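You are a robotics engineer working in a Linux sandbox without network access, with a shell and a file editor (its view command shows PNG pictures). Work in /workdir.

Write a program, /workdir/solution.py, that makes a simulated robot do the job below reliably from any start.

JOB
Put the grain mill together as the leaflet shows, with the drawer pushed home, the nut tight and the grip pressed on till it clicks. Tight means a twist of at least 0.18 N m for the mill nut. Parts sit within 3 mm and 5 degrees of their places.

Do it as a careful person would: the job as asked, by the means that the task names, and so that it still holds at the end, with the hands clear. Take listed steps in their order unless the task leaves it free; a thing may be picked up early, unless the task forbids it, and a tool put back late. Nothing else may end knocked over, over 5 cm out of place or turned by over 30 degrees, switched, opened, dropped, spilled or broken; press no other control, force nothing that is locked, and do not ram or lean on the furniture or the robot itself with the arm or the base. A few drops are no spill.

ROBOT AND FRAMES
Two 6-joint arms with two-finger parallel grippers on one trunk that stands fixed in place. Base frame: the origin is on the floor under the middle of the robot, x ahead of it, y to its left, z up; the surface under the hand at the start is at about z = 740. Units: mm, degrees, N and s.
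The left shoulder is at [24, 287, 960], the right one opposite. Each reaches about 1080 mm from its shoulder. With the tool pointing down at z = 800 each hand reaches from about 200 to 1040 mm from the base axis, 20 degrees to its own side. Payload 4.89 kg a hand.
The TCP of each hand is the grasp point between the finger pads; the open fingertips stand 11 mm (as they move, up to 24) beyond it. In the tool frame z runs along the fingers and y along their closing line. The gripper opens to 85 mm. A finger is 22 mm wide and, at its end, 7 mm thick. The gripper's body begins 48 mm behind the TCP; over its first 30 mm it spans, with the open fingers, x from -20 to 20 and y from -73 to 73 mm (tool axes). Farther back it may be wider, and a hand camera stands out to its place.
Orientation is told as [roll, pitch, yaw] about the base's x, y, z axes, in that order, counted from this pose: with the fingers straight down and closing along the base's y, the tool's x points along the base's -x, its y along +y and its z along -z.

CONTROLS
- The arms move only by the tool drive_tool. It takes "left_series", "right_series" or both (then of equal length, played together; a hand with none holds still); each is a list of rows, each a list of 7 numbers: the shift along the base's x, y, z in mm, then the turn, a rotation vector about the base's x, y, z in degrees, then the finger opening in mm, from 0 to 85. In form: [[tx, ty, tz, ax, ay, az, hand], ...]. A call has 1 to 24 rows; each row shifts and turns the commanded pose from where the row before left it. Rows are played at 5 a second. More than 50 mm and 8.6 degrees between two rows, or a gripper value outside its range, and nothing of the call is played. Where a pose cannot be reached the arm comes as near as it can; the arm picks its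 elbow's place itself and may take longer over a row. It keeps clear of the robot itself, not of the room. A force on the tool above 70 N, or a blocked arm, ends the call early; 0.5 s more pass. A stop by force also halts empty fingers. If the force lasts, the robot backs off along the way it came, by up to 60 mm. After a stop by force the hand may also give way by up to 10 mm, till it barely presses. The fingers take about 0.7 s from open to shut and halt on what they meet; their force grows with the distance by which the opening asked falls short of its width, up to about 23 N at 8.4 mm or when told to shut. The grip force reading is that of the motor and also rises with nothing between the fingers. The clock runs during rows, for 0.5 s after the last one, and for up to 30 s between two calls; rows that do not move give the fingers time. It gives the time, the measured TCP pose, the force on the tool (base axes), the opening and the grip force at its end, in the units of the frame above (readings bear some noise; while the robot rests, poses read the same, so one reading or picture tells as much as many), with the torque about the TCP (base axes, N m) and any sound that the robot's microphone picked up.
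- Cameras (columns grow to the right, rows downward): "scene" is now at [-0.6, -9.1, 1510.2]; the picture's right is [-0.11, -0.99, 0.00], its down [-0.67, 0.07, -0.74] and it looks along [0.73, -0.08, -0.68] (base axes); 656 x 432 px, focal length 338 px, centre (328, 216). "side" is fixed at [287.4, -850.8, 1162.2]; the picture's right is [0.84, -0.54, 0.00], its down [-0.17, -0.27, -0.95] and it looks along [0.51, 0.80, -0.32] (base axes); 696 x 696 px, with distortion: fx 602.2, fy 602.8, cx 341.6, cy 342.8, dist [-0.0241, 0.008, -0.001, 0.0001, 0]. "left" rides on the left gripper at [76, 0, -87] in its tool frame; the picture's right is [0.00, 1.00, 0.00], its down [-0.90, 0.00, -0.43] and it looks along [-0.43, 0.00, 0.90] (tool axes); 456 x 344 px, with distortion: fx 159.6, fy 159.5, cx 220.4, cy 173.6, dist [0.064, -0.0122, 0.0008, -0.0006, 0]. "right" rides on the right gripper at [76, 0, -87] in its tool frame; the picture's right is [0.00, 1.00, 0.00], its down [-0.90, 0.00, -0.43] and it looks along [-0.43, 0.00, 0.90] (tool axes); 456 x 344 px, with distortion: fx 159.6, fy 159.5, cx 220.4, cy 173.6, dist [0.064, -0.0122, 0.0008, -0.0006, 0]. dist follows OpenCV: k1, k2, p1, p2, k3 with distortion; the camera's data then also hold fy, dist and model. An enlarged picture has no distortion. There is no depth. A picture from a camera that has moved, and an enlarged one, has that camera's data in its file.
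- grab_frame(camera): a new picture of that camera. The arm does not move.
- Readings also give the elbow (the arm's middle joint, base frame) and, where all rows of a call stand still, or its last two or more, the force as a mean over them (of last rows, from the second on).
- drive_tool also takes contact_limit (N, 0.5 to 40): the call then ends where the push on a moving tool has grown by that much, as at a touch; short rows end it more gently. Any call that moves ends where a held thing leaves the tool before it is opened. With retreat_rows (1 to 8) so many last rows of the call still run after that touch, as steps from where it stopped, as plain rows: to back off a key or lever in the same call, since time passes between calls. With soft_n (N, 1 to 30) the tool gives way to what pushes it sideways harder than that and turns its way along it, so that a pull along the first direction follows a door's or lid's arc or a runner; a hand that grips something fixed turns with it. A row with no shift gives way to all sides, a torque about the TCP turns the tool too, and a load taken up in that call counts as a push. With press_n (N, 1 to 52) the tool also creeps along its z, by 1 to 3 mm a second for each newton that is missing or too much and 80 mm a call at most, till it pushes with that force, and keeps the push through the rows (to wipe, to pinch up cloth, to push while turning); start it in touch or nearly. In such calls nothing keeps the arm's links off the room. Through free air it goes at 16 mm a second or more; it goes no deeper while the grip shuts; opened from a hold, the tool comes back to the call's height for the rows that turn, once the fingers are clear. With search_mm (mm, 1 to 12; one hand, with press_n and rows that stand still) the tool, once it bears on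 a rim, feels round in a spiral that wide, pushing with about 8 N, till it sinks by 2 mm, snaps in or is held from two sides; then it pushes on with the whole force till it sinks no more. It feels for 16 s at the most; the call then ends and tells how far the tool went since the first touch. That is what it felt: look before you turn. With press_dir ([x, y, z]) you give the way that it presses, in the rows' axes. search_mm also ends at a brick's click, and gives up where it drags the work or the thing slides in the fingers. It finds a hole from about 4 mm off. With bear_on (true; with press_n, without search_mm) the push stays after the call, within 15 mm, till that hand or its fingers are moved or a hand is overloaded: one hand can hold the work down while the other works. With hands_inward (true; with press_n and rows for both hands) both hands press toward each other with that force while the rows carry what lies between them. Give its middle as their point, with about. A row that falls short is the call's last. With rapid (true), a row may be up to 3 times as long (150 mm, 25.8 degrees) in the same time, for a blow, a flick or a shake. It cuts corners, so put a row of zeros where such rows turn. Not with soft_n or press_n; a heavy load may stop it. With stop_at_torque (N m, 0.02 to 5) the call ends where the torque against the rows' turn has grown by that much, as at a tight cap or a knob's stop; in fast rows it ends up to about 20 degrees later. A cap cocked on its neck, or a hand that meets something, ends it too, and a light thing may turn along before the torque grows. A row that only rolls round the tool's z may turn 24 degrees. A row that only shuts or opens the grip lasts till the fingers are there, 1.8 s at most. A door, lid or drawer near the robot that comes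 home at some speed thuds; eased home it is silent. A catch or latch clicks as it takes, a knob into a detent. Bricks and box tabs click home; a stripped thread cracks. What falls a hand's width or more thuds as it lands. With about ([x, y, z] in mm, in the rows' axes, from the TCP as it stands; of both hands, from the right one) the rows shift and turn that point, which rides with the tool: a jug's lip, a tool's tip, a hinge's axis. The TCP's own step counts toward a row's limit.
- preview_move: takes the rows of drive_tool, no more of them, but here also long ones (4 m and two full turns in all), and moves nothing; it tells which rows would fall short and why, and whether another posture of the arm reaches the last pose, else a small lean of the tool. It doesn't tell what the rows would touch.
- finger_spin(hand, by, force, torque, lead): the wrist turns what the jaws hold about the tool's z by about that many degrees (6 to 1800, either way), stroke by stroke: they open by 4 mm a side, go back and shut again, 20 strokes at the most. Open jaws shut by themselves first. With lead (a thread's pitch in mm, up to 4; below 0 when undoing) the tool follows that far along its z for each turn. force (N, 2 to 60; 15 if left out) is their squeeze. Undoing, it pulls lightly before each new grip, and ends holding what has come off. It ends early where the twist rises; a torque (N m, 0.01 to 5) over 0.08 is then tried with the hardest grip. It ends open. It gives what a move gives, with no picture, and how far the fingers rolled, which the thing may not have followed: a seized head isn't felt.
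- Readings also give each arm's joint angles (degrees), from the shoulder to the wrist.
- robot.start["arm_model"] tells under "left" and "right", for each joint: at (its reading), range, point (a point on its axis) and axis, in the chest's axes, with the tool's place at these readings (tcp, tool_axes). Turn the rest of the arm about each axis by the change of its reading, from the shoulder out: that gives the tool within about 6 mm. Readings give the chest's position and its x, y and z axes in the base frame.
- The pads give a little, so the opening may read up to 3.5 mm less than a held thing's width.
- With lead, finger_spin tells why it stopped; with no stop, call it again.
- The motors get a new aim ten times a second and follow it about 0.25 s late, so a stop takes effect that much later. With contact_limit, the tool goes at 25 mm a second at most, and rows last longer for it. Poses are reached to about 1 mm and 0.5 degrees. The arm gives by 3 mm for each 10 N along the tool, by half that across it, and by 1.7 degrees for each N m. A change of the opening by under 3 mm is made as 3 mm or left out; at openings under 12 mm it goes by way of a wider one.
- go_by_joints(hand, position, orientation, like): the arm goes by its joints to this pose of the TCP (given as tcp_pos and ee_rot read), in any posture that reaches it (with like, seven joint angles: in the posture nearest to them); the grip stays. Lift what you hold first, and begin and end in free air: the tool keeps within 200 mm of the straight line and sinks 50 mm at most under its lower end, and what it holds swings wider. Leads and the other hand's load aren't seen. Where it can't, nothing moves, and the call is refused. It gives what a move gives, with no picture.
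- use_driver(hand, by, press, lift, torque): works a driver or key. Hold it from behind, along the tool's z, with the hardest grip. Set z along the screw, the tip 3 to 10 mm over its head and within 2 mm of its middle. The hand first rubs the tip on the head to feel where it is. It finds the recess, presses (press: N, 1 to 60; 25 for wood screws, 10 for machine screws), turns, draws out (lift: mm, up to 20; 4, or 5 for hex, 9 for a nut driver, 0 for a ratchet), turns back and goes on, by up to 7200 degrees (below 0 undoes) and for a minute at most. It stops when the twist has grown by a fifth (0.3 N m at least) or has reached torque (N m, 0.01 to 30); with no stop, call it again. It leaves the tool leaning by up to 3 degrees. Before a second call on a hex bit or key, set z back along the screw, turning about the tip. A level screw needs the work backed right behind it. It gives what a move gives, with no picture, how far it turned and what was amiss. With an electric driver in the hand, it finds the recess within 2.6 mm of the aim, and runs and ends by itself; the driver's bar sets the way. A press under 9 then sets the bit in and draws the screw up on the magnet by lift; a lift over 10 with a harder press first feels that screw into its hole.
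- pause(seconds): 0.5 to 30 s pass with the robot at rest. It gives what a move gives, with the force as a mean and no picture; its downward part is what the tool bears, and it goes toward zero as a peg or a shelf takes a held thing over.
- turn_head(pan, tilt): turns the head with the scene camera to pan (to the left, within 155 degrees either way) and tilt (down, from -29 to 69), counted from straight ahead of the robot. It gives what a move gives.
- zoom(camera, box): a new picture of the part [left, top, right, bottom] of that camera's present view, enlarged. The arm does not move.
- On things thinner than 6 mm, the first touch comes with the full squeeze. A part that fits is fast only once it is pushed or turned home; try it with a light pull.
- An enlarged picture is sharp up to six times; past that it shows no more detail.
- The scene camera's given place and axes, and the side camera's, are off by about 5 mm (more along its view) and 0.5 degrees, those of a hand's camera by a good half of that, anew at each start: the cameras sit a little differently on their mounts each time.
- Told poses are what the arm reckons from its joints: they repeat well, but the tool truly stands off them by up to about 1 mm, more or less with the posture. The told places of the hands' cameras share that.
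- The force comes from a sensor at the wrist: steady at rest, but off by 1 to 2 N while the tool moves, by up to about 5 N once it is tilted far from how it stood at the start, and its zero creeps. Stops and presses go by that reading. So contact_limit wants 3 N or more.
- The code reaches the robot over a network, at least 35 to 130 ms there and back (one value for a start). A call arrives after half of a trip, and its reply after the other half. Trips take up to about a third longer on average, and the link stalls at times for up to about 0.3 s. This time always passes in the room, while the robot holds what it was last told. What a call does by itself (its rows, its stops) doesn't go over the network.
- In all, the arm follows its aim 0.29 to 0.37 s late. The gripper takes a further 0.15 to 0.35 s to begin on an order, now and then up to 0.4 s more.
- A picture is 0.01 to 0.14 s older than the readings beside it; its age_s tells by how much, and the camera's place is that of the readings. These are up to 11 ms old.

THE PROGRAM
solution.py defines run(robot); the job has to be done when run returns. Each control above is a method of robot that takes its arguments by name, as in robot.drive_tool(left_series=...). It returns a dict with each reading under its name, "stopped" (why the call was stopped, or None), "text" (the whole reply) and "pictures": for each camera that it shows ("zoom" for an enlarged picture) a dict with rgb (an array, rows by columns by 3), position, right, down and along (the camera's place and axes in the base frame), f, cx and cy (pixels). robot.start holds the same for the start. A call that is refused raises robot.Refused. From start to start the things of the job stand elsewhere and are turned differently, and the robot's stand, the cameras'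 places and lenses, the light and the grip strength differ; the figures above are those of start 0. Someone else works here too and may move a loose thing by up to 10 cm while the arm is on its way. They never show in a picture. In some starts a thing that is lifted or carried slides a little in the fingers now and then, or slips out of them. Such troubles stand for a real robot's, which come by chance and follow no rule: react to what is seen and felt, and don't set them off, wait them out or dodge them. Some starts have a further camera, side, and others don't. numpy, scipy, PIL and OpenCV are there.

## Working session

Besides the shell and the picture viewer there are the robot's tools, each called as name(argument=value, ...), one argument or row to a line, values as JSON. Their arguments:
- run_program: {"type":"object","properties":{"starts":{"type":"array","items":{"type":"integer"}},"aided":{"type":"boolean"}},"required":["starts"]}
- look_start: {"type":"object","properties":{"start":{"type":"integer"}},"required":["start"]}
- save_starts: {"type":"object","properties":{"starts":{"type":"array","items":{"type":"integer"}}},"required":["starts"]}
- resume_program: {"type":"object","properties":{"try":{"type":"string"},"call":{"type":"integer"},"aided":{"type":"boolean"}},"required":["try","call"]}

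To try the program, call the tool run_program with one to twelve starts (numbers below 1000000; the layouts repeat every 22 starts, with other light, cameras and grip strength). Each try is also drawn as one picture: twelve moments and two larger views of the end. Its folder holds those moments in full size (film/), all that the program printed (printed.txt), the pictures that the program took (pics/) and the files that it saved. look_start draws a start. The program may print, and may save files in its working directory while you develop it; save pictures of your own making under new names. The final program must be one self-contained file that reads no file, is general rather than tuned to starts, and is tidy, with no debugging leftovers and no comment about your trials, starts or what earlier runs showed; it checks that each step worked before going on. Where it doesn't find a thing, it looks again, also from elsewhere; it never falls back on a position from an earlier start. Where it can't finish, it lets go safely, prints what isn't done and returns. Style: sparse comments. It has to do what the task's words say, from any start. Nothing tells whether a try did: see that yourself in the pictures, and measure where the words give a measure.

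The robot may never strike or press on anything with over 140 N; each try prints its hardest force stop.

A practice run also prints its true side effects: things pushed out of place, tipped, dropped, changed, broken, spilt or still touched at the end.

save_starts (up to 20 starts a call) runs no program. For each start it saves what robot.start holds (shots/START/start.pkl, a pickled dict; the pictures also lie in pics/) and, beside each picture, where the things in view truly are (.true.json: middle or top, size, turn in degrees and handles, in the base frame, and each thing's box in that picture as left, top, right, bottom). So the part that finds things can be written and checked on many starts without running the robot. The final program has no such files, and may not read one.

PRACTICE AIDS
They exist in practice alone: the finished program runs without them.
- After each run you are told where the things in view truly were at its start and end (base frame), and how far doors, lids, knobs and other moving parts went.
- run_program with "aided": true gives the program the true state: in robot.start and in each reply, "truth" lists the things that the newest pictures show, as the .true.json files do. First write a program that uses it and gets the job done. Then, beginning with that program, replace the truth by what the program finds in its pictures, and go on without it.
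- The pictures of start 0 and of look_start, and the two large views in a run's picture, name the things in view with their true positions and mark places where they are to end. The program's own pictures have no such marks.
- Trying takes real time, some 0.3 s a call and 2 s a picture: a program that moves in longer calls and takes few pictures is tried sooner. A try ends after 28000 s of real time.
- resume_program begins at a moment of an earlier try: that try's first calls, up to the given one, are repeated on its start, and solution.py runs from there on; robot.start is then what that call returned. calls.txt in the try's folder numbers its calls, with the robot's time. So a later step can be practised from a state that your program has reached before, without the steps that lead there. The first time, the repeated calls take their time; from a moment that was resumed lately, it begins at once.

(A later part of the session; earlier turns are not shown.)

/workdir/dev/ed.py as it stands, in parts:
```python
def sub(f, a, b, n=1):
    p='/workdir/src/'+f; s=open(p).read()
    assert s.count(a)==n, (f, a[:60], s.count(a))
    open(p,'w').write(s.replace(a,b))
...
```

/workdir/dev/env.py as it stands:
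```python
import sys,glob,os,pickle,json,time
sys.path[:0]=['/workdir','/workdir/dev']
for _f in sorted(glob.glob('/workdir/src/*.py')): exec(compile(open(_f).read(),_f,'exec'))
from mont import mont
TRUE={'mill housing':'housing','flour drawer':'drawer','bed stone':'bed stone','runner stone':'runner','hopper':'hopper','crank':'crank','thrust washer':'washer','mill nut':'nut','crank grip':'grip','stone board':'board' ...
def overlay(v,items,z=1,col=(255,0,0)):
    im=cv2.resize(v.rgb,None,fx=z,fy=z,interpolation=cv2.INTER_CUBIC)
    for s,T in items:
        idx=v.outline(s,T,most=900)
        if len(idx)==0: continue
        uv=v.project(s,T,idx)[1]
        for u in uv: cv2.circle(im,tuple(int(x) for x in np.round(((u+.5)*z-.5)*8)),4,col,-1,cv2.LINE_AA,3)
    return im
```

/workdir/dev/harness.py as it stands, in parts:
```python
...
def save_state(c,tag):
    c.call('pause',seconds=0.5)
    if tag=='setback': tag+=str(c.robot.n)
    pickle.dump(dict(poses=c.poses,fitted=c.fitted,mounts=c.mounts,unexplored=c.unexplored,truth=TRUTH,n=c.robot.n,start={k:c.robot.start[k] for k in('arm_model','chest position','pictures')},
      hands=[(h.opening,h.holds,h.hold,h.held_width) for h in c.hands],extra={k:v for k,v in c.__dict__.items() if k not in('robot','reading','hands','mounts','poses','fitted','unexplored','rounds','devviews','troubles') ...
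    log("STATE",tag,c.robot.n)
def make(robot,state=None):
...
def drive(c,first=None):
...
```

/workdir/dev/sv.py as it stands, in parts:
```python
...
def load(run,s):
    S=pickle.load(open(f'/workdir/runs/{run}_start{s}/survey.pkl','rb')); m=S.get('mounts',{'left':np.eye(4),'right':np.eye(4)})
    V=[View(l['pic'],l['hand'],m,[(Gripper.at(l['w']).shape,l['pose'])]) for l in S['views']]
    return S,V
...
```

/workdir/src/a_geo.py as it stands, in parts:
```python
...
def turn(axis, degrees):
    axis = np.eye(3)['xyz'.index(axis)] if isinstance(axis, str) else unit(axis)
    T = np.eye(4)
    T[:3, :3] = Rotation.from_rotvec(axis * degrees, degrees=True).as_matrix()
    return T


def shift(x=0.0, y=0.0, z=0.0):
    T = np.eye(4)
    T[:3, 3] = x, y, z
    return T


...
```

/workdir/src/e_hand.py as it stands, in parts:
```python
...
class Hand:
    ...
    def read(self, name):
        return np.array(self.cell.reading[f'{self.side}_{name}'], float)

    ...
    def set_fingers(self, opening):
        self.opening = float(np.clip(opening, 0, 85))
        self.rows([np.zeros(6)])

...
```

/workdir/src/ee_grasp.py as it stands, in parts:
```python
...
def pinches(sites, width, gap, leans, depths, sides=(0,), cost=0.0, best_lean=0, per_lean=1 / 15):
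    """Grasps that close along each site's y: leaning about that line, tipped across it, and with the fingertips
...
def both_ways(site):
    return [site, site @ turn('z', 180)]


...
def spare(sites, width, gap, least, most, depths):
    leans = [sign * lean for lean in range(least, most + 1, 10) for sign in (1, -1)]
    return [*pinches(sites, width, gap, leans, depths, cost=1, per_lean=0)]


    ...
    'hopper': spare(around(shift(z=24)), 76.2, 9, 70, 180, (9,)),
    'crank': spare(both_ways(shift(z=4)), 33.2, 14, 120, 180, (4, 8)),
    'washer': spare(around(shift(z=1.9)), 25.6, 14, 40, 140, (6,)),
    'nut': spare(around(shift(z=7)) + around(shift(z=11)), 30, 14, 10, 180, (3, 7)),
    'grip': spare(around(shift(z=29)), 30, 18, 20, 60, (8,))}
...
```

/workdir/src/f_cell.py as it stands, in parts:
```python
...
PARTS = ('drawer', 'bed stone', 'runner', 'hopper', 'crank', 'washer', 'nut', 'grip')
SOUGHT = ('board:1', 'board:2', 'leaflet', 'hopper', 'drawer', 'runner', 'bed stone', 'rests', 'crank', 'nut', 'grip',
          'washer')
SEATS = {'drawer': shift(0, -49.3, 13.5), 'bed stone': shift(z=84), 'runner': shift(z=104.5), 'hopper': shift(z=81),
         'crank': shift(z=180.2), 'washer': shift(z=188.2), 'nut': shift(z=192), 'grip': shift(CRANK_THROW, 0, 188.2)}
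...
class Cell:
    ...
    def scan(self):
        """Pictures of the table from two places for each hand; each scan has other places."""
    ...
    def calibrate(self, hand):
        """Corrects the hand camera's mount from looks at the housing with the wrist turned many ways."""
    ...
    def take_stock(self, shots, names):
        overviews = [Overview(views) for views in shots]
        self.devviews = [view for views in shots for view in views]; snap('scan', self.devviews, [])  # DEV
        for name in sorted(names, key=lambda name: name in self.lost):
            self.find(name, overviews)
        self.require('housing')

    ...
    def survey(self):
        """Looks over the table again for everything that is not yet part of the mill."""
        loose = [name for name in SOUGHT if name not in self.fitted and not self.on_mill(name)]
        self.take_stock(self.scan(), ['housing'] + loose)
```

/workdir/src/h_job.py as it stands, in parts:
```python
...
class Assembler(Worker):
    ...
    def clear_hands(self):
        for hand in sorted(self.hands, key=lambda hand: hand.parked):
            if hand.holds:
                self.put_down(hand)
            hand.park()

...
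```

```bash
cd /workdir && sed -n 68,102p src/g_work.py; cat dev/harness.py dev/stub.py dev/fake.py; awk '{print}' runs/036_start12/calls.txt | awk '$2>500 && $2<720' | awk '{printf "%s:%s:%s ", $1,$2,substr($4,1,5)}'
```

```text
            able = np.isfinite(cost)
            cost[able] += hand.strain(shift(*offset) @ tools[able], relief, openings)
        return cost

    def pick_costs(self, hand, grasps, pose, relief):
        at = pose @ np.array([g.frame for g in grasps])
        turned = 3 - np.einsum('nij,ij->n', at[:, :3, :3], hand.pose[:3, :3])
        cost = np.array([g.cost for g in grasps]) + np.where(at[:, 2, 2] < -0.3, turned / 10, np.inf)
        for width, opening in {(g.width, g.opening) for g in grasps}:
            alike = np.array([(g.width, g.opening) == (width, opening) for g in grasps])
            for poses in (at, at @ shift(z=-20), at @ shift(z=-45), shift(z=25) @ at):
                shut = poses is at
                able = np.flatnonzero(np.isfinite(cost) & alike)
                cost[able] += hand.strain(poses[able], relief, [opening] + [width] * shut) * (1 if shut else 0.2)
        return cost

    def plan(self, name, way, hands=None, without=None):
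        """The hand and grasp that take the part most easily from where it is to the end of the way, if any do."""
        relief, least, best = self.relief(name, without), np.inf, (None, None)
        any_spin = isinstance(way, WayAside) and name in (*ROUND, 'runner')
        for hand in hands or self.hands:
            picks, known = self.pick_costs(hand, way.grasps, self.poses[name], relief) + 0.3 * hand.parked, {}
            for k in np.argsort(picks):
                if picks[k] >= least or len(known) == 80:
                    break
                grasp, hold = way.grasps[k], inverse(way.grasps[k].settled)
                kind = tuple(hold[:3, 2:].round(2).flat) if any_spin else k
                if kind not in known:
                    known[kind] = self.place_costs(hand, hold, grasp.width, way, relief).min()
                if picks[k] + known[kind] < least:
                    least, best = picks[k] + known[kind], (hand, grasp)
        log('plan', name, type(way).__name__, round(least, 1), best[0] and best[0].side, best[1] and ((self.poses[name] @ best[1].frame)[:3, 2].round(2), inverse(best[1].frame)[:3, 3].round(0), round(best[1].cost, 1)))  # DEV
        return best

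    def stances(self, hand, poses, points, things):
exec(open('/workdir/dev/env.py').read())
TRUTH={}; STATE={'n':0,'cell':None}
np.set_printoptions(suppress=True,precision=2,linewidth=200)
def log(*a):
    c=STATE['cell']; t=c.reading['time_s'] if c else 0
    with open('log.txt','a') as f: print(f'{t:6.1f}',*a,file=f)
def dump_view(v):
    return dict(pic=dict(rgb=v.rgb,f=v.f,cx=v.centre[0]-PIXEL_SHIFT,cy=v.centre[1]-PIXEL_SHIFT,position=v.told[:3,3],right=v.told[:3,0],down=v.told[:3,1],along=v.told[:3,2]),hand=v.camera,pose=v.blockers[0][1],w=[k for k,g in Gripper.made.items() if g.shape is v.blockers[0][0]][0],
      load=[([k for k,s in SHAPES.items() if s is b[0]][0],b[1]) for b in v.blockers[1:]],mount=v.mounts[v.camera])
def snap(tag,views,items):
    STATE['n']+=1; f=f"snap_{STATE['n']:03d}_{tag.replace(' ','_')}"; c=STATE['cell']
    if not views: return
    ims=[cv2.resize(overlay(v,items),(456,344)) for v in views]; k=min(len(ims),4); ims+=[ims[0]*0]*(-len(ims)%k)
    cv2.imwrite(f+'.jpg',np.vstack([np.hstack(ims[i:i+k]) for i in range(0,len(ims),k)])[...,::-1],[cv2.IMWRITE_JPEG_QUALITY,92])
    pickle.dump(dict(views=[dump_view(v) for v in views],poses=dict(c.poses),fit=[T for _,T in items],truth=dict(TRUTH)),open(f+'.pkl','wb'))
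def err(name,T):
    n=name.split(':')[0]; tr=[t for k,t in TRUTH.items() if TRUE.get(k)==n]
    if T is None or not tr: return ''
    P=apply(T,SHAPES[n].tris.reshape(-1,3)); m=apply(T,SHAPES[n].middle); t=min(tr,key=lambda t:np.linalg.norm(t['centre']-m))
    return f"ERR{(m-t['centre']).round(1)} yaw{wrap(heading(T[:3,0])-t['yaw']):.1f} t{t['tilt']}"
class Spy:
    def __init__(s,robot): s.r=robot; s.start=robot.start; s.Refused=robot.Refused; s.n=0; s.see(robot.start)
    def see(s,r):
        for t in r.get('truth',[]): TRUTH[t['name']]=t
    def __getattr__(s,name):
        def f(**k):
            s.n+=1; r=getattr(s.r,name)(**k); s.see(r)
            if name not in('zoom','grab_frame'):
                with open('replies.txt','a') as o: print(s.n,name,{a:b for a,b in k.items() if 'series' not in a},r['text'].replace('\n','; ')[:1500],file=o)
            return r
        return f
def save_state(c,tag):
    c.call('pause',seconds=0.5)
    if tag=='setback': tag+=str(c.robot.n)
    pickle.dump(dict(poses=c.poses,fitted=c.fitted,mounts=c.mounts,unexplored=c.unexplored,truth=TRUTH,n=c.robot.n,start={k:c.robot.start[k] for k in('arm_model','chest position','pictures')},
      hands=[(h.opening,h.holds,h.hold,h.held_width) for h in c.hands],extra={k:v for k,v in c.__dict__.items() if k not in('robot','reading','hands','mounts','poses','fitted','unexplored','rounds','devviews','troubles')}),open(f'state_{tag}.pkl','wb'))
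    log("STATE",tag,c.robot.n)
def make(robot,state=None):
    spy=Spy(robot)
    if state:
        S=pickle.load(open(state,'rb')); spy.start={**robot.start,**S['start']}; spy.n=S['n']
    c=Assembler(spy); c.reading=robot.start; STATE['cell']=c
    if state:
        c.poses,c.fitted,c.unexplored=S['poses'],S['fitted'],S['unexplored']; c.mounts.update(S['mounts']); TRUTH.update(S['truth']); c.__dict__.update(S['extra']); c.lost={k:v if isinstance(v,list) else [v] for k,v in c.lost.items()}
        for h,v in zip(c.hands,S['hands']): h.opening,h.holds,h.hold,h.held_width=v
    return c

def drive(c,first=None):
    import traceback
    try:
        if first is None: c.assemble()
        else:
            if callable(first): first(c)
            c.fit_rest(['washer','nut'])
        c.clear_hands(); log('DONE'); print('DONE',c.reading['time_s'])
    except Exception as e:
        log(traceback.format_exc()); print('FAILED',repr(e)); save_state(c,'fail')


def inject(c,names,seed=0):
    """drops each named part once on its way to the mill"""
    rng=np.random.default_rng(seed+int(abs(c.hands[0].pose[0,3])*10)); todo={n:rng.choice([0,0,0,1,2]) for n in names}; plain=Hand.travel
    def travel(self,goal):
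        n=self.holds
        if n in todo and goal[2,3]>TABLE+(60 if n=='drawer' else 170):
            if todo[n]: todo[n]-=1
            else:
                del todo[n]
                if not self.other.parked: self.other.travel(self.other.home)
                way=self.route(goal,c.relief(),30); k=rng.integers(len(way)//3,len(way)+1); self.follow(way[:max(k,1)],30)
                at=self.pose@self.hold; self.holds=None; self.set_fingers(self.width+16); c.call('pause',seconds=2)
                log('INJECT',n,at[:3,3].round(),'mill',c.poses['housing'][:3,3].round()); c.lose(n,'was dropped on purpose',at)
        return plain(self,goal)
    Hand.travel=travel
    return c
exec(open('/workdir/dev/harness.py').read())
def run(robot):
    drive(make(robot))
exec(open('/workdir/dev/harness.py').read())
class Fake:
    class Refused(Exception): pass
    def __init__(s,k=0): s.start=dict(pickle.load(open(f'/workdir/shots/{k}/start.pkl','rb')))
def log(*a): print(*a)
def snap(*a): pass
def offline(state):
    r=Fake(); c=make(r,state); c.__dict__.setdefault('unsure',set())
    for h in c.hands:
        c.reading[h.side+'_tcp_pos']=list(h.home[:3,3]); c.reading[h.side+'_ee_rot']=[0,0,0]
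    return c
269:504.9:drive 270:506.9:drive 271:509.4:drive 272:510.4:drive 273:512.3:drive 274:513.9:drive 275:515.3:drive 276:517.5:drive 277:517.6:zoom 278:517.7:zoom 279:520.2:drive 280:520.3:zoom 281:520.4:zoom 282:522.9:drive 283:525.7:drive 284:525.8:zoom 285:528.2:drive 286:528.3:zoom 287:530.7:drive 288:532.0:drive 289:533.4:drive 290:535.6:drive 291:537.4:drive 292:539.0:drive 293:540.9:drive 294:541.0:zoom 295:547.7:drive 296:549.1:drive 297:550.7:drive 298:551.7:drive 299:555.8:drive 300:559.4:drive 301:559.5:zoom 302:559.6:zoom 303:559.7:zoom 304:559.8:zoom 305:562.7:drive 306:562.8:zoom 307:562.9:zoom 308:563.0:zoom 309:563.1:zoom 310:567.4:drive 311:571.0:drive 312:571.0:zoom 313:571.2:zoom 314:571.3:zoom 315:571.4:zoom 316:574.4:drive 317:574.5:zoom 318:574.6:zoom 319:574.7:zoom 320:574.8:zoom 321:587.4:drive 322:587.4:zoom 323:587.5:zoom 324:587.6:zoom 325:587.7:zoom 326:592.0:drive 327:592.1:zoom 328:592.2:zoom 329:592.3:zoom 330:592.5:zoom 331:597.4:drive 332:603.1:drive 333:603.2:zoom 334:603.3:zoom 335:603.4:zoom 336:603.5:zoom 337:607.9:drive 338:608.0:zoom 339:608.1:zoom 340:608.1:zoom 341:608.2:zoom 342:639.2:drive 343:644.2:drive 344:646.9:drive 345:647.0:zoom 346:647.1:zoom 347:647.2:zoom 348:647.3:zoom 349:650.2:drive 350:650.3:zoom 351:650.4:zoom 352:650.5:zoom 353:650.6:zoom 354:654.4:drive 355:657.1:drive 356:657.3:zoom 357:657.4:zoom 358:657.5:zoom 359:657.5:zoom 360:660.5:drive 361:660.6:zoom 362:660.7:zoom 363:660.8:zoom 364:660.9:zoom 365:673.6:drive 366:673.7:zoom 367:673.8:zoom 368:673.9:zoom 369:674.0:zoom 370:678.3:drive 371:678.4:zoom 372:678.5:zoom 373:678.6:zoom 374:678.7:zoom 375:684.6:drive 376:688.2:drive 377:688.3:zoom 378:688.4:zoom 379:688.5:zoom 380:688.6:zoom 381:693.0:drive 382:693.1:zoom 383:693.2:zoom 384:693.3:zoom 385:693.4:zoom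 
```

```bash
cd /workdir && cat src/d_arm.py src/e_hand.py
```

```text
# ---------------------------------------------------------------- the robot's body

DOWN = turn('y', 180)
CAMERA = shift(76, 0, -87) @ turn('y', -25.5) @ turn('z', 90)
JOINT_LOW = np.array([-100, -60, 14, -50, 14, -173.0])
JOINT_HIGH = np.array([100, 100, 155, 260, 166, 173.0])


def fingertip(opening):
    return 11 + 0.93 * (np.sqrt(57 ** 2 - (opening / 2 - 5) ** 2) - 42.9)


def gripper_shape(opening):
    tip, gap = fingertip(opening), opening / 2
    knuckle = np.array([np.interp(opening, [0, 40, 85], v) for v in ([53, 59, 64], [-60, -73, -84])])
    s = Shape()

    def link(a, b, half, width):
        across = half * unit([a[1] - b[1], b[0] - a[0]])
        reach = half * unit(np.subtract(b, a))
        s.prism([a - reach - across, b + reach - across, b + reach + across, a - reach + across], -width, width, 'dark')

    side_on = np.array([[0, 0, 1, 0], [1, 0, 0, 0], [0, 1, 0, 0], [0, 0, 0, 1.0]])
    for half_turn in (0, 180):
        s.at(turn('z', half_turn))
        s.prism([(-11, gap), (11, gap), (11, gap + 7), (-11, gap + 7)], tip - 38, tip - 2, 'dark')
        s.box(-9, 9, gap, gap + 7, tip - 2, tip, 'dark').box(-7.5, 7.5, gap + 7, gap + 13, tip - 38, tip - 6, 'dark')
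        s.at(turn('z', half_turn) @ side_on)
        link((gap + 8, tip - 41), (gap + 24, tip - 46), 7, 14)
        link((gap + 24, tip - 46), knuckle, 7, 14)
        link((gap + 8, tip - 41), (13, -75), 6, 19.5)
    s.at(side_on).prism([(-41, -100), (41, -100), (41, -78), (15, -47), (-15, -47), (-41, -78)], -18, 18, 'dark')
    s.at(np.eye(4)).lathe([(0, -200), (39, -200), (39, -97), (0, -97)], 'dark', 16)
    s.box(-55, -32, -20, 20, -119, -80, 'dark')
    return s.at(CAMERA).box(-14, 14, -14, 14, -26, -0.5, 'dark').box(-6, 6, 14, 60, -26, -10, 'dark').done(6)


class Gripper:
    """The hand's outline at an opening, as a shape and as points on it."""
    made = {}

    def __init__(self, opening):
        self.shape = gripper_shape(opening)
        points = np.vstack([self.shape.dots, self.shape.skin])
        cell = np.where(points[:, 2:] > -25, 5.0, 11.0)
        keys = np.c_[np.floor(points / cell), cell]
        self.points = points[np.unique(keys, axis=0, return_index=True)[1]]
        self.is_finger = self.points[:, 2] > fingertip(opening) - 34

    @classmethod
    def at(cls, opening):
        opening = int(np.clip(round(opening), 0, 85))
        if opening not in cls.made:
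            cls.made[opening] = cls(opening)
        return cls.made[opening]


class Arm:
    """Kinematics of one arm, elbow up. Poses and joint sets may come in stacks."""

    def __init__(self, start, side):
        model = start['arm_model'][side]
        points, across = np.array(model['point']), np.array(model['axis'][1])
        flat = points - np.outer(points @ across, across)
        self.sign = -1.0 if side == 'left' else 1.0
        self.shoulder = points[0] + start['chest position']
        self.upper, self.fore = np.linalg.norm(flat[3] - flat[1]), np.linalg.norm(flat[4] - flat[3])
        self.wrist = abs((points[6] - points[4]) @ np.array(model['axis'][5]))
        self.offset = (points[6] - points[0]) @ across
        self.tool = abs((np.array(model['tcp']) - points[5]) @ np.array(model['axis'][6]))

    @staticmethod
    def plane(bearing):
        c, s, zero = np.cos(bearing), np.sin(bearing), np.zeros_like(bearing)
        return np.stack([c, s, zero], -1), np.stack([-s, c, zero], -1)

    def joints(self, T):
        """Joint angles for the poses; NaN where out of reach."""
        x, z = T[..., :3, 0], T[..., :3, 2]
        w = T[..., :3, 3] - self.tool * z - self.shoulder
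        with np.errstate(invalid='ignore'):
            bearing = np.arctan2(w[..., 1], w[..., 0]) - np.arcsin(self.offset / np.hypot(w[..., 0], w[..., 1]))
            u, v = self.plane(bearing)
            a = unit(np.cross(z, v))
            r, h = ((w - self.wrist * a) * u).sum(-1), (w - self.wrist * a)[..., 2]
            elbow = np.arccos((r ** 2 + h ** 2 - self.upper ** 2 - self.fore ** 2) / (2 * self.upper * self.fore))
        lift = np.arctan2(r, h) - np.arctan2(self.fore * np.sin(elbow), self.upper + self.fore * np.cos(elbow))
        pitch = lift + elbow + np.arctan2(a[..., 2], (a * u).sum(-1))
        swing = np.arccos(np.clip(self.sign * (z * v).sum(-1), -1, 1))
        roll = np.arctan2(-(np.cross(a, x) * z).sum(-1), -(a * x).sum(-1))
        return np.degrees(np.stack([self.sign * bearing, lift, elbow, pitch, swing, self.sign * roll], -1))

    def links(self, q):
        bearing, lift, elbow, pitch, swing, roll = np.moveaxis(np.radians(q), -1, 0)[..., None]
        u, v = self.plane(self.sign * bearing[..., 0])
        knee = self.shoulder + self.upper * (np.sin(lift) * u + np.cos(lift) * UP)
        end = knee + self.fore * (np.sin(lift + elbow) * u + np.cos(lift + elbow) * UP)
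        a = np.cos(pitch - lift - elbow) * u + np.sin(pitch - lift - elbow) * UP
        z = np.sin(swing) * np.cross(v, a) + self.sign * np.cos(swing) * v
        x = -np.cos(roll) * a - np.sin(self.sign * roll) * np.cross(z, a)
        return knee, end, v, a, x, z

    def pose(self, q):
        _, end, v, a, x, z = self.links(q)
        T = np.zeros(np.shape(q)[:-1] + (4, 4))
        T[..., :3, :] = np.stack([x, np.cross(z, x), z, end + self.offset * v + self.wrist * a + self.tool * z], -1)
        T[..., 3, 3] = 1
        return T

    def balls(self, q):
        """Centres of balls of radius BALL that cover the forearm and the wrist."""
        knee, end, v, a, _, z = self.links(q)
        first = end + self.offset * v
        second = first + self.wrist * a
        rods = ((knee, end, 8), (end - 25 * self.sign * v, first, 5), (first - 25 * a, second, 4),
                (second - 25 * z, second + 40 * z, 3))
        return np.stack([p + (e - p) * t for p, e, n in rods for t in np.linspace(0, 1, n)], -2)

    @staticmethod
    def slack(q):
        return np.nan_to_num(np.minimum(q - JOINT_LOW, JOINT_HIGH - q).min(-1), nan=-1.0)


BALL = 52.0


class Relief:
    """Height map of the table's things, widened by a few margins, for clearance tests."""
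    CELL, ORIGIN, SIZE = 1.5, np.array([150.0, -900.0]), (800, 1200)
    MARGINS = (2.0, 5.0, 10.0, 20.0)

    def __init__(self, things):
        height = np.full(self.SIZE, TABLE, np.float32)
        tris = np.vstack([np.empty((0, 3, 3))] + [apply(T, s.tris[s.normals @ T[2, :3] > 1e-3]) for s, T in things])
        cells = np.round((tris[..., 1::-1] - self.ORIGIN[::-1]) / self.CELL * 16).astype(np.int32)
        tops = tris[..., 2].max(1)
        for i in np.argsort(tops):
            cv2.fillConvexPoly(height, cells[i], float(tops[i]), cv2.LINE_8, 4)
        self.height = height

    @cached_property
    def wide(self):
        return [self.widened(self.height, m / self.CELL) for m in self.MARGINS]

    @cached_property
    def domes(self):
        coarse = cv2.dilate(self.height, np.ones((5, 5), np.uint8))[::4, ::4]
        return np.max([self.widened(coarse, r / (4 * self.CELL)) + np.sqrt(BALL ** 2 - max(r - 12, 0) ** 2)
                       for r in (24, 36, 48, 60)], 0)

    @staticmethod
    def widened(height, cells):
        size = 2 * max(1, round(cells)) + 1
        return cv2.dilate(height, cv2.getStructuringElement(cv2.MORPH_ELLIPSE, (size, size)))

    def cells(self, points, step=1):
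        ij = np.nan_to_num((points[..., :2] - self.ORIGIN) / (self.CELL * step) + 0.5).astype(int)
        return np.clip(ij[..., 0], 0, self.SIZE[0] // step - 1), np.clip(ij[..., 1], 0, self.SIZE[1] // step - 1)

    def under(self, points):
        return self.height[self.cells(points)]

    def room(self, points, lift=1.0):
        """The widest margin that each stack of points keeps; `lift` scales the margin asked for below them."""
        ij, room = self.cells(points), np.zeros(points.shape[:-2])
        if not points.shape[-2]:
            return room + self.MARGINS[-1]
        for margin, height in zip(self.MARGINS, self.wide):
            room = np.where((points[..., 2] - height[ij]).min(-1) >= max(lift * margin, 0.7), margin, room)
        return room

    def rise_needed(self, points):
        """How far each stack of points has to rise to pass safely; below zero where it could sink."""
        return (self.wide[2][self.cells(points)] + 16 - points[..., 2]).max(-1)

    def ball_room(self, centres):
        return (centres[..., 2] - self.domes[self.cells(centres, 4)]).min(-1)


def placed(T, points):
    return points @ np.swapaxes(T[..., :3, :3], -1, -2) + T[..., None, :3, 3]
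# ---------------------------------------------------------------- moving and looking

class Setback(Exception):
    """A step did not go as meant; it may be tried again."""


class Hand:
    def __init__(self, cell, side):
        self.cell, self.side = cell, side
        self.arm = Arm(cell.robot.start, side)
        self.opening = min(85.0, float(self.read('grip_width')))
        self.outward = -self.arm.sign
        self.home = shift(420, 540 * self.outward, 1090) @ DOWN
        self.perch = shift(620, 300 * self.outward, 1090) @ DOWN
        self.holds, self.hold, self.held_width = None, None, 0.0

    def read(self, name):
        return np.array(self.cell.reading[f'{self.side}_{name}'], float)

    @property
    def pose(self):
        T = shift(*self.read('tcp_pos'))
        T[:3, :3] = Rotation.from_euler('xyz', self.read('ee_rot'), degrees=True).as_matrix()
        return T @ DOWN

    @property
    def width(self):
        return float(self.read('grip_width'))

    @property
    def parked(self):
        return distance(self.pose, self.home) < 20

    @property
    def other(self):
        return next(hand for hand in self.cell.hands if hand is not self)

    def rows(self, steps, **options):
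        """Plays steps of six numbers; returns why they were cut short, or None."""
        series = [[*map(float, step), float(self.opening)] for step in steps]
        for i in range(0, len(series), 24):
            stopped = self.cell.call('drive_tool', **{f'{self.side}_series': series[i:i + 24]}, **options)['stopped']
            if self.holds and self.width < (0.5 * self.held_width if 'left the tool' in str(stopped) else 0.5):
                name, self.holds = self.holds, None
                log('LOST', name, (self.pose @ self.hold)[:3, 3].round(0))  # DEV
                self.cell.lose(name, 'slipped out of the fingers', self.pose @ self.hold)
            if stopped:
                return stopped
        return None

    def follow(self, poses, pace=45.0, **options):
        """Goes through the poses in straight pieces of at most `pace` mm a row."""
        steps, here = [], self.pose
        for T in poses:
            step = np.r_[T[:3, 3] - here[:3, 3], twist_between(here, T)]
            count = int(max(np.linalg.norm(step[:3]) / pace, np.linalg.norm(step[3:]) / min(8.3, pace / 3.5))) + 1
            steps, here = steps + [step / count] * count, T
        return self.rows(steps, **options)

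    def slide(self, offset, pace=10.0, **options):
        count = int(np.linalg.norm(offset) / pace) + 1
        return self.rows([np.r_[offset, 0, 0, 0] / count] * count, **options)

    def settle(self, goal):
        """Reaches a nearby pose closely; the joints ignore very small steps, so it comes in by a larger one."""
        aside = self.arm.pose(self.arm.joints(goal) + [0.25, -0.35, -0.2, 0.25, 0.25, 0.25])
        for _ in range(3):
            stopped = self.follow([aside, aside, goal], 25)
            if stopped:
                raise Setback(stopped)
            if distance(self.pose, goal) < 0.3:
                return

    def feel(self, offset, limit, pace=1.0):
        """Slides until something resists; returns whether it did."""
        stopped = self.slide(offset, pace, contact_limit=limit)
        log('feel', np.round(offset, 1), stopped and stopped[:17], self.pose[:3, 3].round(1), self.read('force'), self.width)  # DEV
        return bool(stopped)

    def sink(self, level, limit=4.0):
        """Goes down to a level, or until it bears twice at one height; returns how far above the level it is."""
        caught = np.inf
        for _ in range(25):
            left = self.pose[2, 3] - level
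            quick = left > 16 and caught > left + 4
            if not self.feel(UP * -(left - 10 if quick else min(left, 16)), 8 if quick else limit, 4 if quick else 1):
                if not quick and left <= 16:
                    break
                continue
            left = self.pose[2, 3] - level
            if caught - left < 1:
                break
            caught = left
            self.slide(UP * 2.5)
        return self.pose[2, 3] - level

    def set_fingers(self, opening):
        self.opening = float(np.clip(opening, 0, 85))
        self.rows([np.zeros(6)])

    def withdraw(self, opening, back=45.0):
        self.set_fingers(opening)
        self.slide(self.pose[:3, 2] * -back, 15)

    def reaches(self, poses, relief, slack=0.0):
        """Which poses the arm can take with its links clear of the table's things, the trunk and the other arm."""
        q = self.arm.joints(poses)
        balls = np.nan_to_num(self.arm.balls(q))
        parked = self.other.arm.balls(self.other.arm.joints(self.other.home))
        apart = np.linalg.norm(balls[..., 7::2, None, :] - parked[7::2], axis=-1).min((-1, -2)) > 2 * BALL + 40
        trunk = (np.hypot(balls[..., 7:, 0], balls[..., 7:, 1]) > 300 + 20 * min(slack, 0)).all(-1)
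        return (self.arm.slack(q) > slack) & (relief.ball_room(balls) > 8) & apart & trunk

    def strain(self, poses, relief, openings):
        """How awkward each pose is, with the fingers at these openings; infinite where it can't be taken."""
        cramped = np.maximum(14 - self.arm.slack(self.arm.joints(poses)), 0) / 7
        cost = np.where(self.reaches(poses, relief, 1), cramped, np.inf)
        able = np.flatnonzero(np.isfinite(cost))
        room = np.full(len(able), 20.0)
        for gripper in map(Gripper.at, openings):
            room = np.minimum(room, relief.room(placed(poses[able], gripper.points[gripper.is_finger]), 0))
            room = np.minimum(room, relief.room(placed(poses[able], gripper.points[~gripper.is_finger]), 0.5))
        cost[able] += np.interp(room, [0, 2, 5, 10, 20], [1e9, 3, 1.2, 0.4, 0])
        return np.where(cost < 1e8, cost, np.inf)

    def sweep(self, start, end, pace):
        """Poses along the straight way in joint space, one row apart."""
        start, end = self.arm.joints(start), self.arm.joints(end)
        T = self.arm.pose(np.linspace(start, end, 25))
        moved = np.linalg.norm(np.diff(T[:, :3, 3], axis=0), axis=1)
        turned = np.array([np.linalg.norm(twist_between(a, b)) for a, b in zip(T, T[1:])])
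        effort = np.r_[0, np.cumsum(np.maximum(moved / pace, turned / min(8.3, pace / 3.5)) + 1e-6)] * 1.04
        share = np.interp(np.linspace(0, effort[-1], int(effort[-1]) + 2), effort, np.linspace(0, 1, 25))
        return self.arm.pose(start + share[1:, None] * (end - start))

    def body(self):
        """Points on the hand and on what it holds, in the tool's frame."""
        points = Gripper.at(self.width).points
        return np.vstack([points, apply(self.hold, SHAPES[self.holds].cloud)]) if self.holds else points

    def route(self, goal, relief, pace):
        """A clear way to the goal: out of the clutter, across, and in again."""
        points = self.body()

        def clear(poses, margin):
            return self.reaches(poses, relief, -3).all() and relief.room(placed(poses, points)).min() >= margin

        def exits(T):
            inward = unit((self.arm.shoulder - T[:3, 3]) * [1, 1, 0])
            least = min(relief.room(apply(T, points)), 5)
            for rise, slant in [(0, 0), *itertools.product((25, 50, 90, 140, 200, 270), (0, 0.4, 1.0, -0.7))]:
                way = np.array([shift(*(UP + slant * inward) * h) @ T for h in np.linspace(0, rise, rise // 20 + 1)])
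                if clear(way[-1:], 10) and (rise == 0 or clear(way[1:], least)):
                    yield rise * (1 + abs(slant)), way[-1]

        pairs = sorted(itertools.product(exits(self.pose), exits(goal)), key=lambda pair: pair[0][0] + pair[1][0])
        for margin, via in itertools.product((20, 10), ([], [self.perch])):
            for (_, first), (_, last) in pairs[:60]:
                stops = [first, *via, last]
                way = np.concatenate([self.sweep(a, b, pace) for a, b in zip(stops, stops[1:])])
                if clear(way, 10) and (len(way) < 4 or clear(way[1:-2], margin)):
                    return [first, first, *way, last, goal]
        raise Setback('no clear way for the arm')

    def low_route(self, goal, relief):
        """A way that keeps a load just above what it passes and well over the table; None if there is none."""
        start, points, least, best = self.pose, self.body(), np.inf, None
        straight = np.array([start, *self.sweep(start, goal, 11)])
        bow = np.outer(np.sin(np.linspace(0, np.pi, len(straight))), np.cross(UP, (goal - start)[:3, 3]))
        for bend in (0, -0.15, 0.15, -0.3, 0.3, -0.5, 0.5):
            way = straight.copy()
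            way[:, :3, 3] += bend * bow
            way[1:-1, 2, 3] = min(start[2, 3], goal[2, 3])
            way[:, 2, 3] += np.maximum(relief.rise_needed(placed(way, points)), 0)
            able = [self.reaches(shift(z=rise) @ way, relief, -3) for rise in range(0, 200, 20)]
            way[:, 2, 3] += 20 * np.argmax(able, 0)
            ramps = 30 * np.maximum(np.abs(np.subtract.outer(range(len(way)), range(len(way)))) - 2, 0)
            way[:, 2, 3] = (grey_closing(way[:, 2, 3], 9) - ramps).max(1)
            overhang = np.maximum(self.cell.front + 110 - (way @ self.hold)[:, 0, 3], 0)
            cost = (way[:, 2, 3] - TABLE + 3 * overhang).sum() * (1 + 2 * bend ** 2)
            if cost < least and self.reaches(way, relief, -3).all():
                least, best = cost, [way[0], *way[:-1:2], way[-1], way[-1], goal]
        return best

    def travel(self, goal):
        if not self.other.parked and goal is not self.home:
            self.other.travel(self.other.home)
        pace, relief = 30.0 if self.holds else 45.0, self.cell.relief()
        stopped = self.follow(self.holds and self.low_route(goal, relief) or self.route(goal, relief, pace), pace)
        if stopped or distance(self.pose, goal) > 8:
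            raise Setback(f'the arm did not get through: {stopped}')

    def park(self):
        """Frees the fingers, rises out of the clutter and goes home."""
        if self.opening < 3:
            self.withdraw(self.width + 14)
        if not self.parked:
            self.slide(UP * max(960 - self.pose[2, 3], 0), 20)
            self.travel(self.home)

    def view(self, box):
        reply = self.cell.robot.zoom(camera=self.side, box=[float(b) for b in box])
        return View(reply['pictures']['zoom'], self.side, self.cell.mounts, self.blockers(self.pose))

    def blockers(self, pose):
        load = [(SHAPES[self.holds], pose @ self.hold)] if self.holds else []
        return [(Gripper.at(self.width).shape, pose)] + load

    def sees(self, pose, points, things, slack=8.0):
        """Which of the points the camera would see from a pose."""
        eye = pose @ CAMERA
        q = apply(inverse(eye), points)
        return (np.abs(q[:, :2]) < q[:, 2:] * [1.1, 0.85]).all(1) & ~hidden(eye, q, things + self.blockers(pose), slack)

    def view_of(self, points, border=12.0):
        """A list with an enlarged picture of the points; empty if they are out of sight."""
        lens = self.cell.robot.start['pictures'][self.side]
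        size = np.array(lens['rgb'].shape[1::-1], float)
        q = apply(inverse(self.pose @ CAMERA @ self.cell.mounts[self.side]), points)
        q = q[q[:, 2] > 15]
        if not len(q):
            return []
        xy = q[:, :2] / q[:, 2:]
        r2 = np.minimum((xy ** 2).sum(1, keepdims=True), 3.0)
        k1, k2 = lens.get('dist', (0, 0))[:2]
        uv = [lens['cx'], lens['cy']] + lens['f'] * xy * (1 + k1 * r2 + k2 * r2 ** 2)
        low, high = np.clip(uv.min(0), 0, size), np.clip(uv.max(0), 0, size)
        if (high - low).min() <= 0:
            return []
        half = size * np.clip((((high - low) / 2 + border * lens['f'] / np.median(q[:, 2])) / size).max(), 1 / 12, 0.5)
        middle = np.clip((low + high) / 2, half, size - half)
        return [self.view([*np.maximum(middle - half, 0), *np.minimum(middle + half, size)])]

    def tiles(self):
        height, width = self.cell.robot.start['pictures'][self.side]['rgb'].shape[:2]
        return [self.view([x * width, y * height, (x + 0.35) * width, (y + 0.35) * height])
                for y in (0.02, 0.32) for x in (0.16, 0.46)]
```

```bash
cd /workdir && ls runs/036_start12/pics | grep png | sed -n '95,175p' | tr '\n' ' '; cat mont.py
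```

```text
230_zoom.png 231_zoom.png 233_zoom.png 234_zoom.png 238_zoom.png 240_zoom.png 248_zoom.png 252_zoom.png 253_zoom.png 255_zoom.png 256_zoom.png 258_zoom.png 270_zoom.png 271_zoom.png 273_zoom.png 274_zoom.png 277_zoom.png 279_zoom.png 288_zoom.png 291_zoom.png 292_zoom.png 294_zoom.png 295_zoom.png 297_zoom.png 310_zoom.png 311_zoom.png 313_zoom.png 314_zoom.png 317_zoom.png 319_zoom.png 328_zoom.png 335_zoom.png 336_zoom.png 337_zoom.png 338_zoom.png 340_zoom.png 341_zoom.png 342_zoom.png 343_zoom.png 347_zoom.png 348_zoom.png 349_zoom.png 350_zoom.png 352_zoom.png 353_zoom.png 354_zoom.png 355_zoom.png 357_zoom.png 358_zoom.png 359_zoom.png 360_zoom.png 362_zoom.png 363_zoom.png 364_zoom.png 365_zoom.png 369_zoom.png 370_zoom.png 371_zoom.png 372_zoom.png 374_zoom.png 375_zoom.png 376_zoom.png 377_zoom.png 382_zoom.png 383_zoom.png 384_zoom.png 385_zoom.png 387_zoom.png 388_zoom.png 389_zoom.png 390_zoom.png 393_zoom.png 394_zoom.png 395_zoom.png 396_zoom.png 398_zoom.png 399_zoom.png 400_zoom.png 401_zoom.png 404_zoom.png 405_zoom.png import sys
from PIL import Image, ImageDraw
def mont(files,out,cols=3,w=456,labels=None):
    ims=[Image.open(f).convert('RGB') if isinstance(f,str) else Image.fromarray(f) for f in files]
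    ims=[im.resize((w,int(im.size[1]*w/im.size[0])),Image.LANCZOS) for im in ims]
    rows=[ims[i:i+cols] for i in range(0,len(ims),cols)]
    H=sum(max(im.size[1] for im in r) for r in rows)
    M=Image.new('RGB',(w*min(cols,len(ims)),H)); y=0;k=0
    d=ImageDraw.Draw(M)
    for r in rows:
        for i,im in enumerate(r):
            M.paste(im,(i*w,y)); f=files[k]
            d.text((i*w+2,y+2),labels[k] if labels else (f.split('/')[-1][:-4] if isinstance(f,str) else str(k)),fill=(255,255,0)); k+=1
        y+=max(im.size[1] for im in r)
    M.save(out)
if __name__=='__main__':
    mont(sys.argv[4:],sys.argv[1],int(sys.argv[2]),int(sys.argv[3]))
```

```bash
cd /workdir && P=runs/036_start12/pics; python mont.py /tmp/m.png 4 380 $P/{328,335,336,337,338,347,348,349,350,357,358,359,360,362,363,364,365,369,370,371,372,374,375,376}_zoom.png
cat > solution.py <<'E'
exec(open('/workdir/dev/harness.py').read())
def rebuild(c, mill, fitted, lost, near):
    c.unexplored=None
    c.poses['housing']=mill; c.fitted=list(fitted)
    for n in fitted: c.poses[n]=mill@SEATS[n]
    for h in c.hands:
        h.set_fingers(85)
    c.clear_hands()
    for h in c.hands[::-1]: c.calibrate(h)
    for n in fitted: c.poses[n]=c.poses['housing']@SEATS[n]
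    c.take_stock(c.scan(),[n for n in SOUGHT if n not in fitted and n!=lost])
    c.lost[lost]=[np.array(near,float)]; c.unsure.add(lost)
    save_state(c,'rebuilt')
    c.survey()
def run(robot):
    import pickle
    S=pickle.load(open('/workdir/shots/12/start.pkl','rb'))
    robot.start={**S,**robot.start,'pictures':S['pictures']}
    drive(make(robot), lambda c: rebuild(c, shift(652,-6,740)@turn('z',-92), PARTS[:4], 'crank', (660,-100,950)))
E
```

```text
(no output)
```

save_starts(
  starts=[12],
)

```text
shots/12: start.pkl, pics/000_scene.true.json, pics/000_right.true.json, pics/000_left.true.json, pics/000_side.true.json
```

View /tmp/m.png

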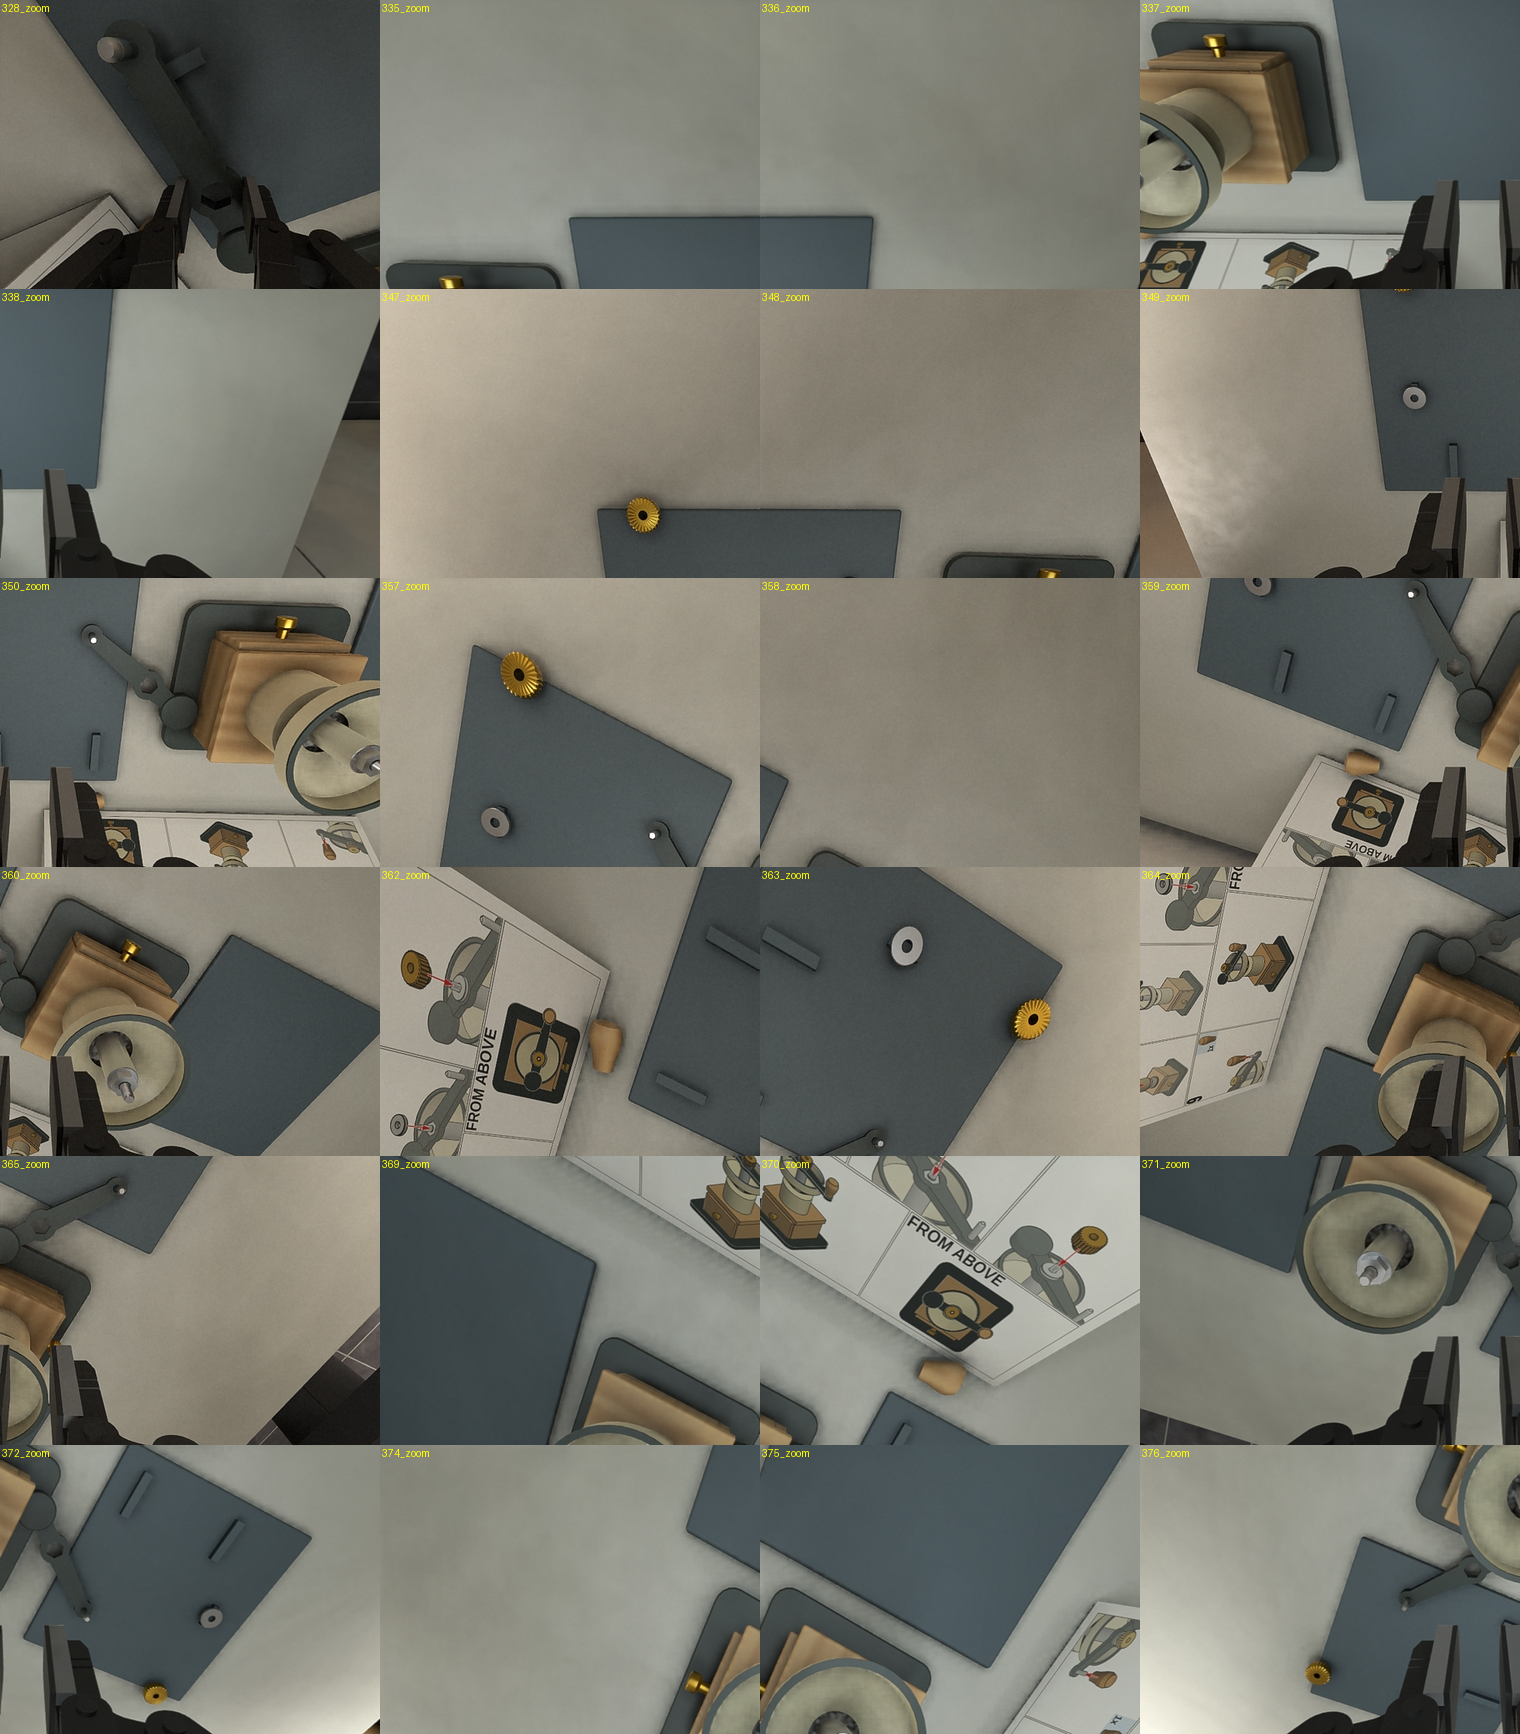

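```bash
cd /workdir && cat dev/t_cover.py; grep -h -A1 "closed crank" runs/035_start*/log.txt | grep lifted; for n in drawer "bed stone" runner hopper washer nut grip; do echo $n; grep -h -A1 "closed $n" runs/035_start*/log.txt | grep lifted | head -2; done; sed -n 293,301p runs/036_start12/calls.txt
```

```text
exec(open('/workdir/dev/fake.py').read())
def log(*a): pass
name=sys.argv[1]; N=int(sys.argv[2]); rng=np.random.default_rng(1)
bad=0; tot=0; direct=0; t0=time.time()
for run in ('029_start22','029_start27','029_start23'):
    c=offline(f"/workdir/runs/{run}/state_before_{name.replace(' ','_')}.pkl"); src=c.poses.pop(name)[:3,3]; mill=c.poses['housing']; rel=c.relief(); sh=SHAPES[name]
    n=0
    while n<N:
        p=src+(mill[:3,3]-src)*rng.uniform(0.3,1)+rng.normal(0,45,3)
        lie=rng.integers(len(ATTITUDES[name])) if rng.random()<0.6 else 0
        T=turn('z',rng.uniform(0,360))@ATTITUDES[name][lie]; T=resting(sh,shift(*-apply(T,sh.middle))@T)
        z=rel.under(p[None])[0]
        if z>TABLE+20 or p[0]<c.front+20: continue
        T=shift(p[0],p[1],z)@T; P=apply(T,sh.cloud)
        if (P[:,2]-rel.under(P)).min()<-1: continue
        n+=1; tot+=1; c.poses[name]=T
        if c.plan(name,c.way_in(name))[0]: direct+=1; continue
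        h,g=c.plan(name,c.way_aside(name))
        if h is None:
            bad+=1; print(run,'lie',lie,'local',(inverse(mill)@T)[:3,3].round(),T[:3,3].round(),T[:3,2].round(2),flush=True)
print(name,'total',tot,'direct',direct,'unreachable',bad,round(time.time()-t0))
 469.6 lifted 30.7 [ 0.5 -0.1 -1.4] [0.   0.09 0.  ]
 455.9 lifted 30.8 [-0.9 -0.4 -2.2] [ 0.07 -0.13 -0.02]
 444.3 lifted 30.7 [-0.8 -0.2 -2.6] [ 0.   -0.11  0.02]
 450.0 lifted 31.2 [-0.7 -0.5 -3.2] [ 0.05 -0.08  0.  ]
 595.1 lifted 30.8 [-0.5  0.  -2.4] [ 0.02 -0.07 -0.01]
 449.1 lifted 31.6 [ 0.6 -0.1 -0.6] [ 0.06  0.11 -0.05]
drawer
 176.1 lifted 8.1 [-0.3  0.4 -0.8] [-0.09 -0.01 -0.02]
 170.3 lifted 7.9 [ 0.4 -0.7 -2.3] [ 0.12  0.08 -0.01]
bed stone
 265.3 lifted 56.7 [0.  0.8 0.2] [-0.02  0.15 -0.06]
 260.6 lifted 55.9 [-1.8 -1.7 -1.1] [ 0.18 -0.17  0.21]
runner
 333.4 lifted 23.9 [ 0.8  0.4 -4. ] [-0.05  0.1  -0.01]
 325.8 lifted 24.0 [-0.8  0.2 -3.7] [-0.02 -0.12 -0.01]
hopper
 403.5 lifted 4.7 [-0.2  0.4 -2.9] [ 0.07 -0.02 -0.01]
 387.7 lifted 4.3 [-0.5 -0.3 -2.8] [ 0.15  0.02 -0.01]
washer
 572.3 lifted 25.5 [ 0.7  0.1 -0.4] [-0.02  0.11 -0.04]
 520.8 lifted 24.0 [-0.9  0.1  0. ] [ 0.   -0.14 -0.01]
nut
 625.1 lifted 27.6 [ 0.8  0.7 -0.2] [-0.1   0.15 -0.03]
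 574.4 lifted 27.6 [-0.6 -0.7 -1.3] [ 0.11 -0.1  -0.02]
grip
 864.2 lifted 28.9 [0.9 0.4 0.6] [-0.04  0.15 -0.01]
 817.7 lifted 28.8 [-1.2 -0.1 -0.4] [ 0.02 -0.15  0.04]
293 540.9 s drive_tool
294 541.0 s zoom
295 547.7 s drive_tool
296 549.1 s drive_tool
297 550.7 s drive_tool
298 551.7 s drive_tool
299 555.8 s drive_tool
300 559.4 s drive_tool
301 559.5 s zoom
```

```bash
cd /workdir && cp -r src dev/src_036 && cp runs/036_start11/solution.py dev/solution_036.py && cat dev/ed.py | head -20 && python - <<'E'
exec(open('dev/ed.py').read())
sub('ee_grasp.py',"""    'crank': spare(both_ways(shift(z=4)), 33.2, 14, 120, 180, (4, 8)),""",
"""    'crank': spare(both_ways(shift(z=4)), 33.2, 14, 120, 180, (4, 8))
    + [grasp for x in (32, 46, 60) for leans in (range(-40, 41, 10), range(140, 221, 10))
       for grasp in pinches(both_ways(shift(x, 0, 4)), 24 - x / 11, 14, leans, (1, 3, 8), cost=x / 3, per_lean=0)],""")
E
cat solution.py
```

```text
def sub(f, a, b, n=1):
    p='/workdir/src/'+f; s=open(p).read()
    assert s.count(a)==n, (f, a[:60], s.count(a))
    open(p,'w').write(s.replace(a,b))
def between(f, a, b, new):
    p='/workdir/src/'+f; s=open(p).read(); i=s.index(a); j=s.index(b,i) if b else len(s)
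    open(p,'w').write(s[:i]+new+s[j:])
exec(open('/workdir/dev/harness.py').read())
def rebuild(c, mill, fitted, lost, near):
    c.unexplored=None
    c.poses['housing']=mill; c.fitted=list(fitted)
    for n in fitted: c.poses[n]=mill@SEATS[n]
    for h in c.hands:
        h.set_fingers(85)
    c.clear_hands()
    for h in c.hands[::-1]: c.calibrate(h)
    for n in fitted: c.poses[n]=c.poses['housing']@SEATS[n]
    c.take_stock(c.scan(),[n for n in SOUGHT if n not in fitted and n!=lost])
    c.lost[lost]=[np.array(near,float)]; c.unsure.add(lost)
    save_state(c,'rebuilt')
    c.survey()
def run(robot):
    import pickle
    S=pickle.load(open('/workdir/shots/12/start.pkl','rb'))
    robot.start={**S,**robot.start,'pictures':S['pictures']}
    drive(make(robot), lambda c: rebuild(c, shift(652,-6,740)@turn('z',-92), PARTS[:4], 'crank', (660,-100,950)))
```

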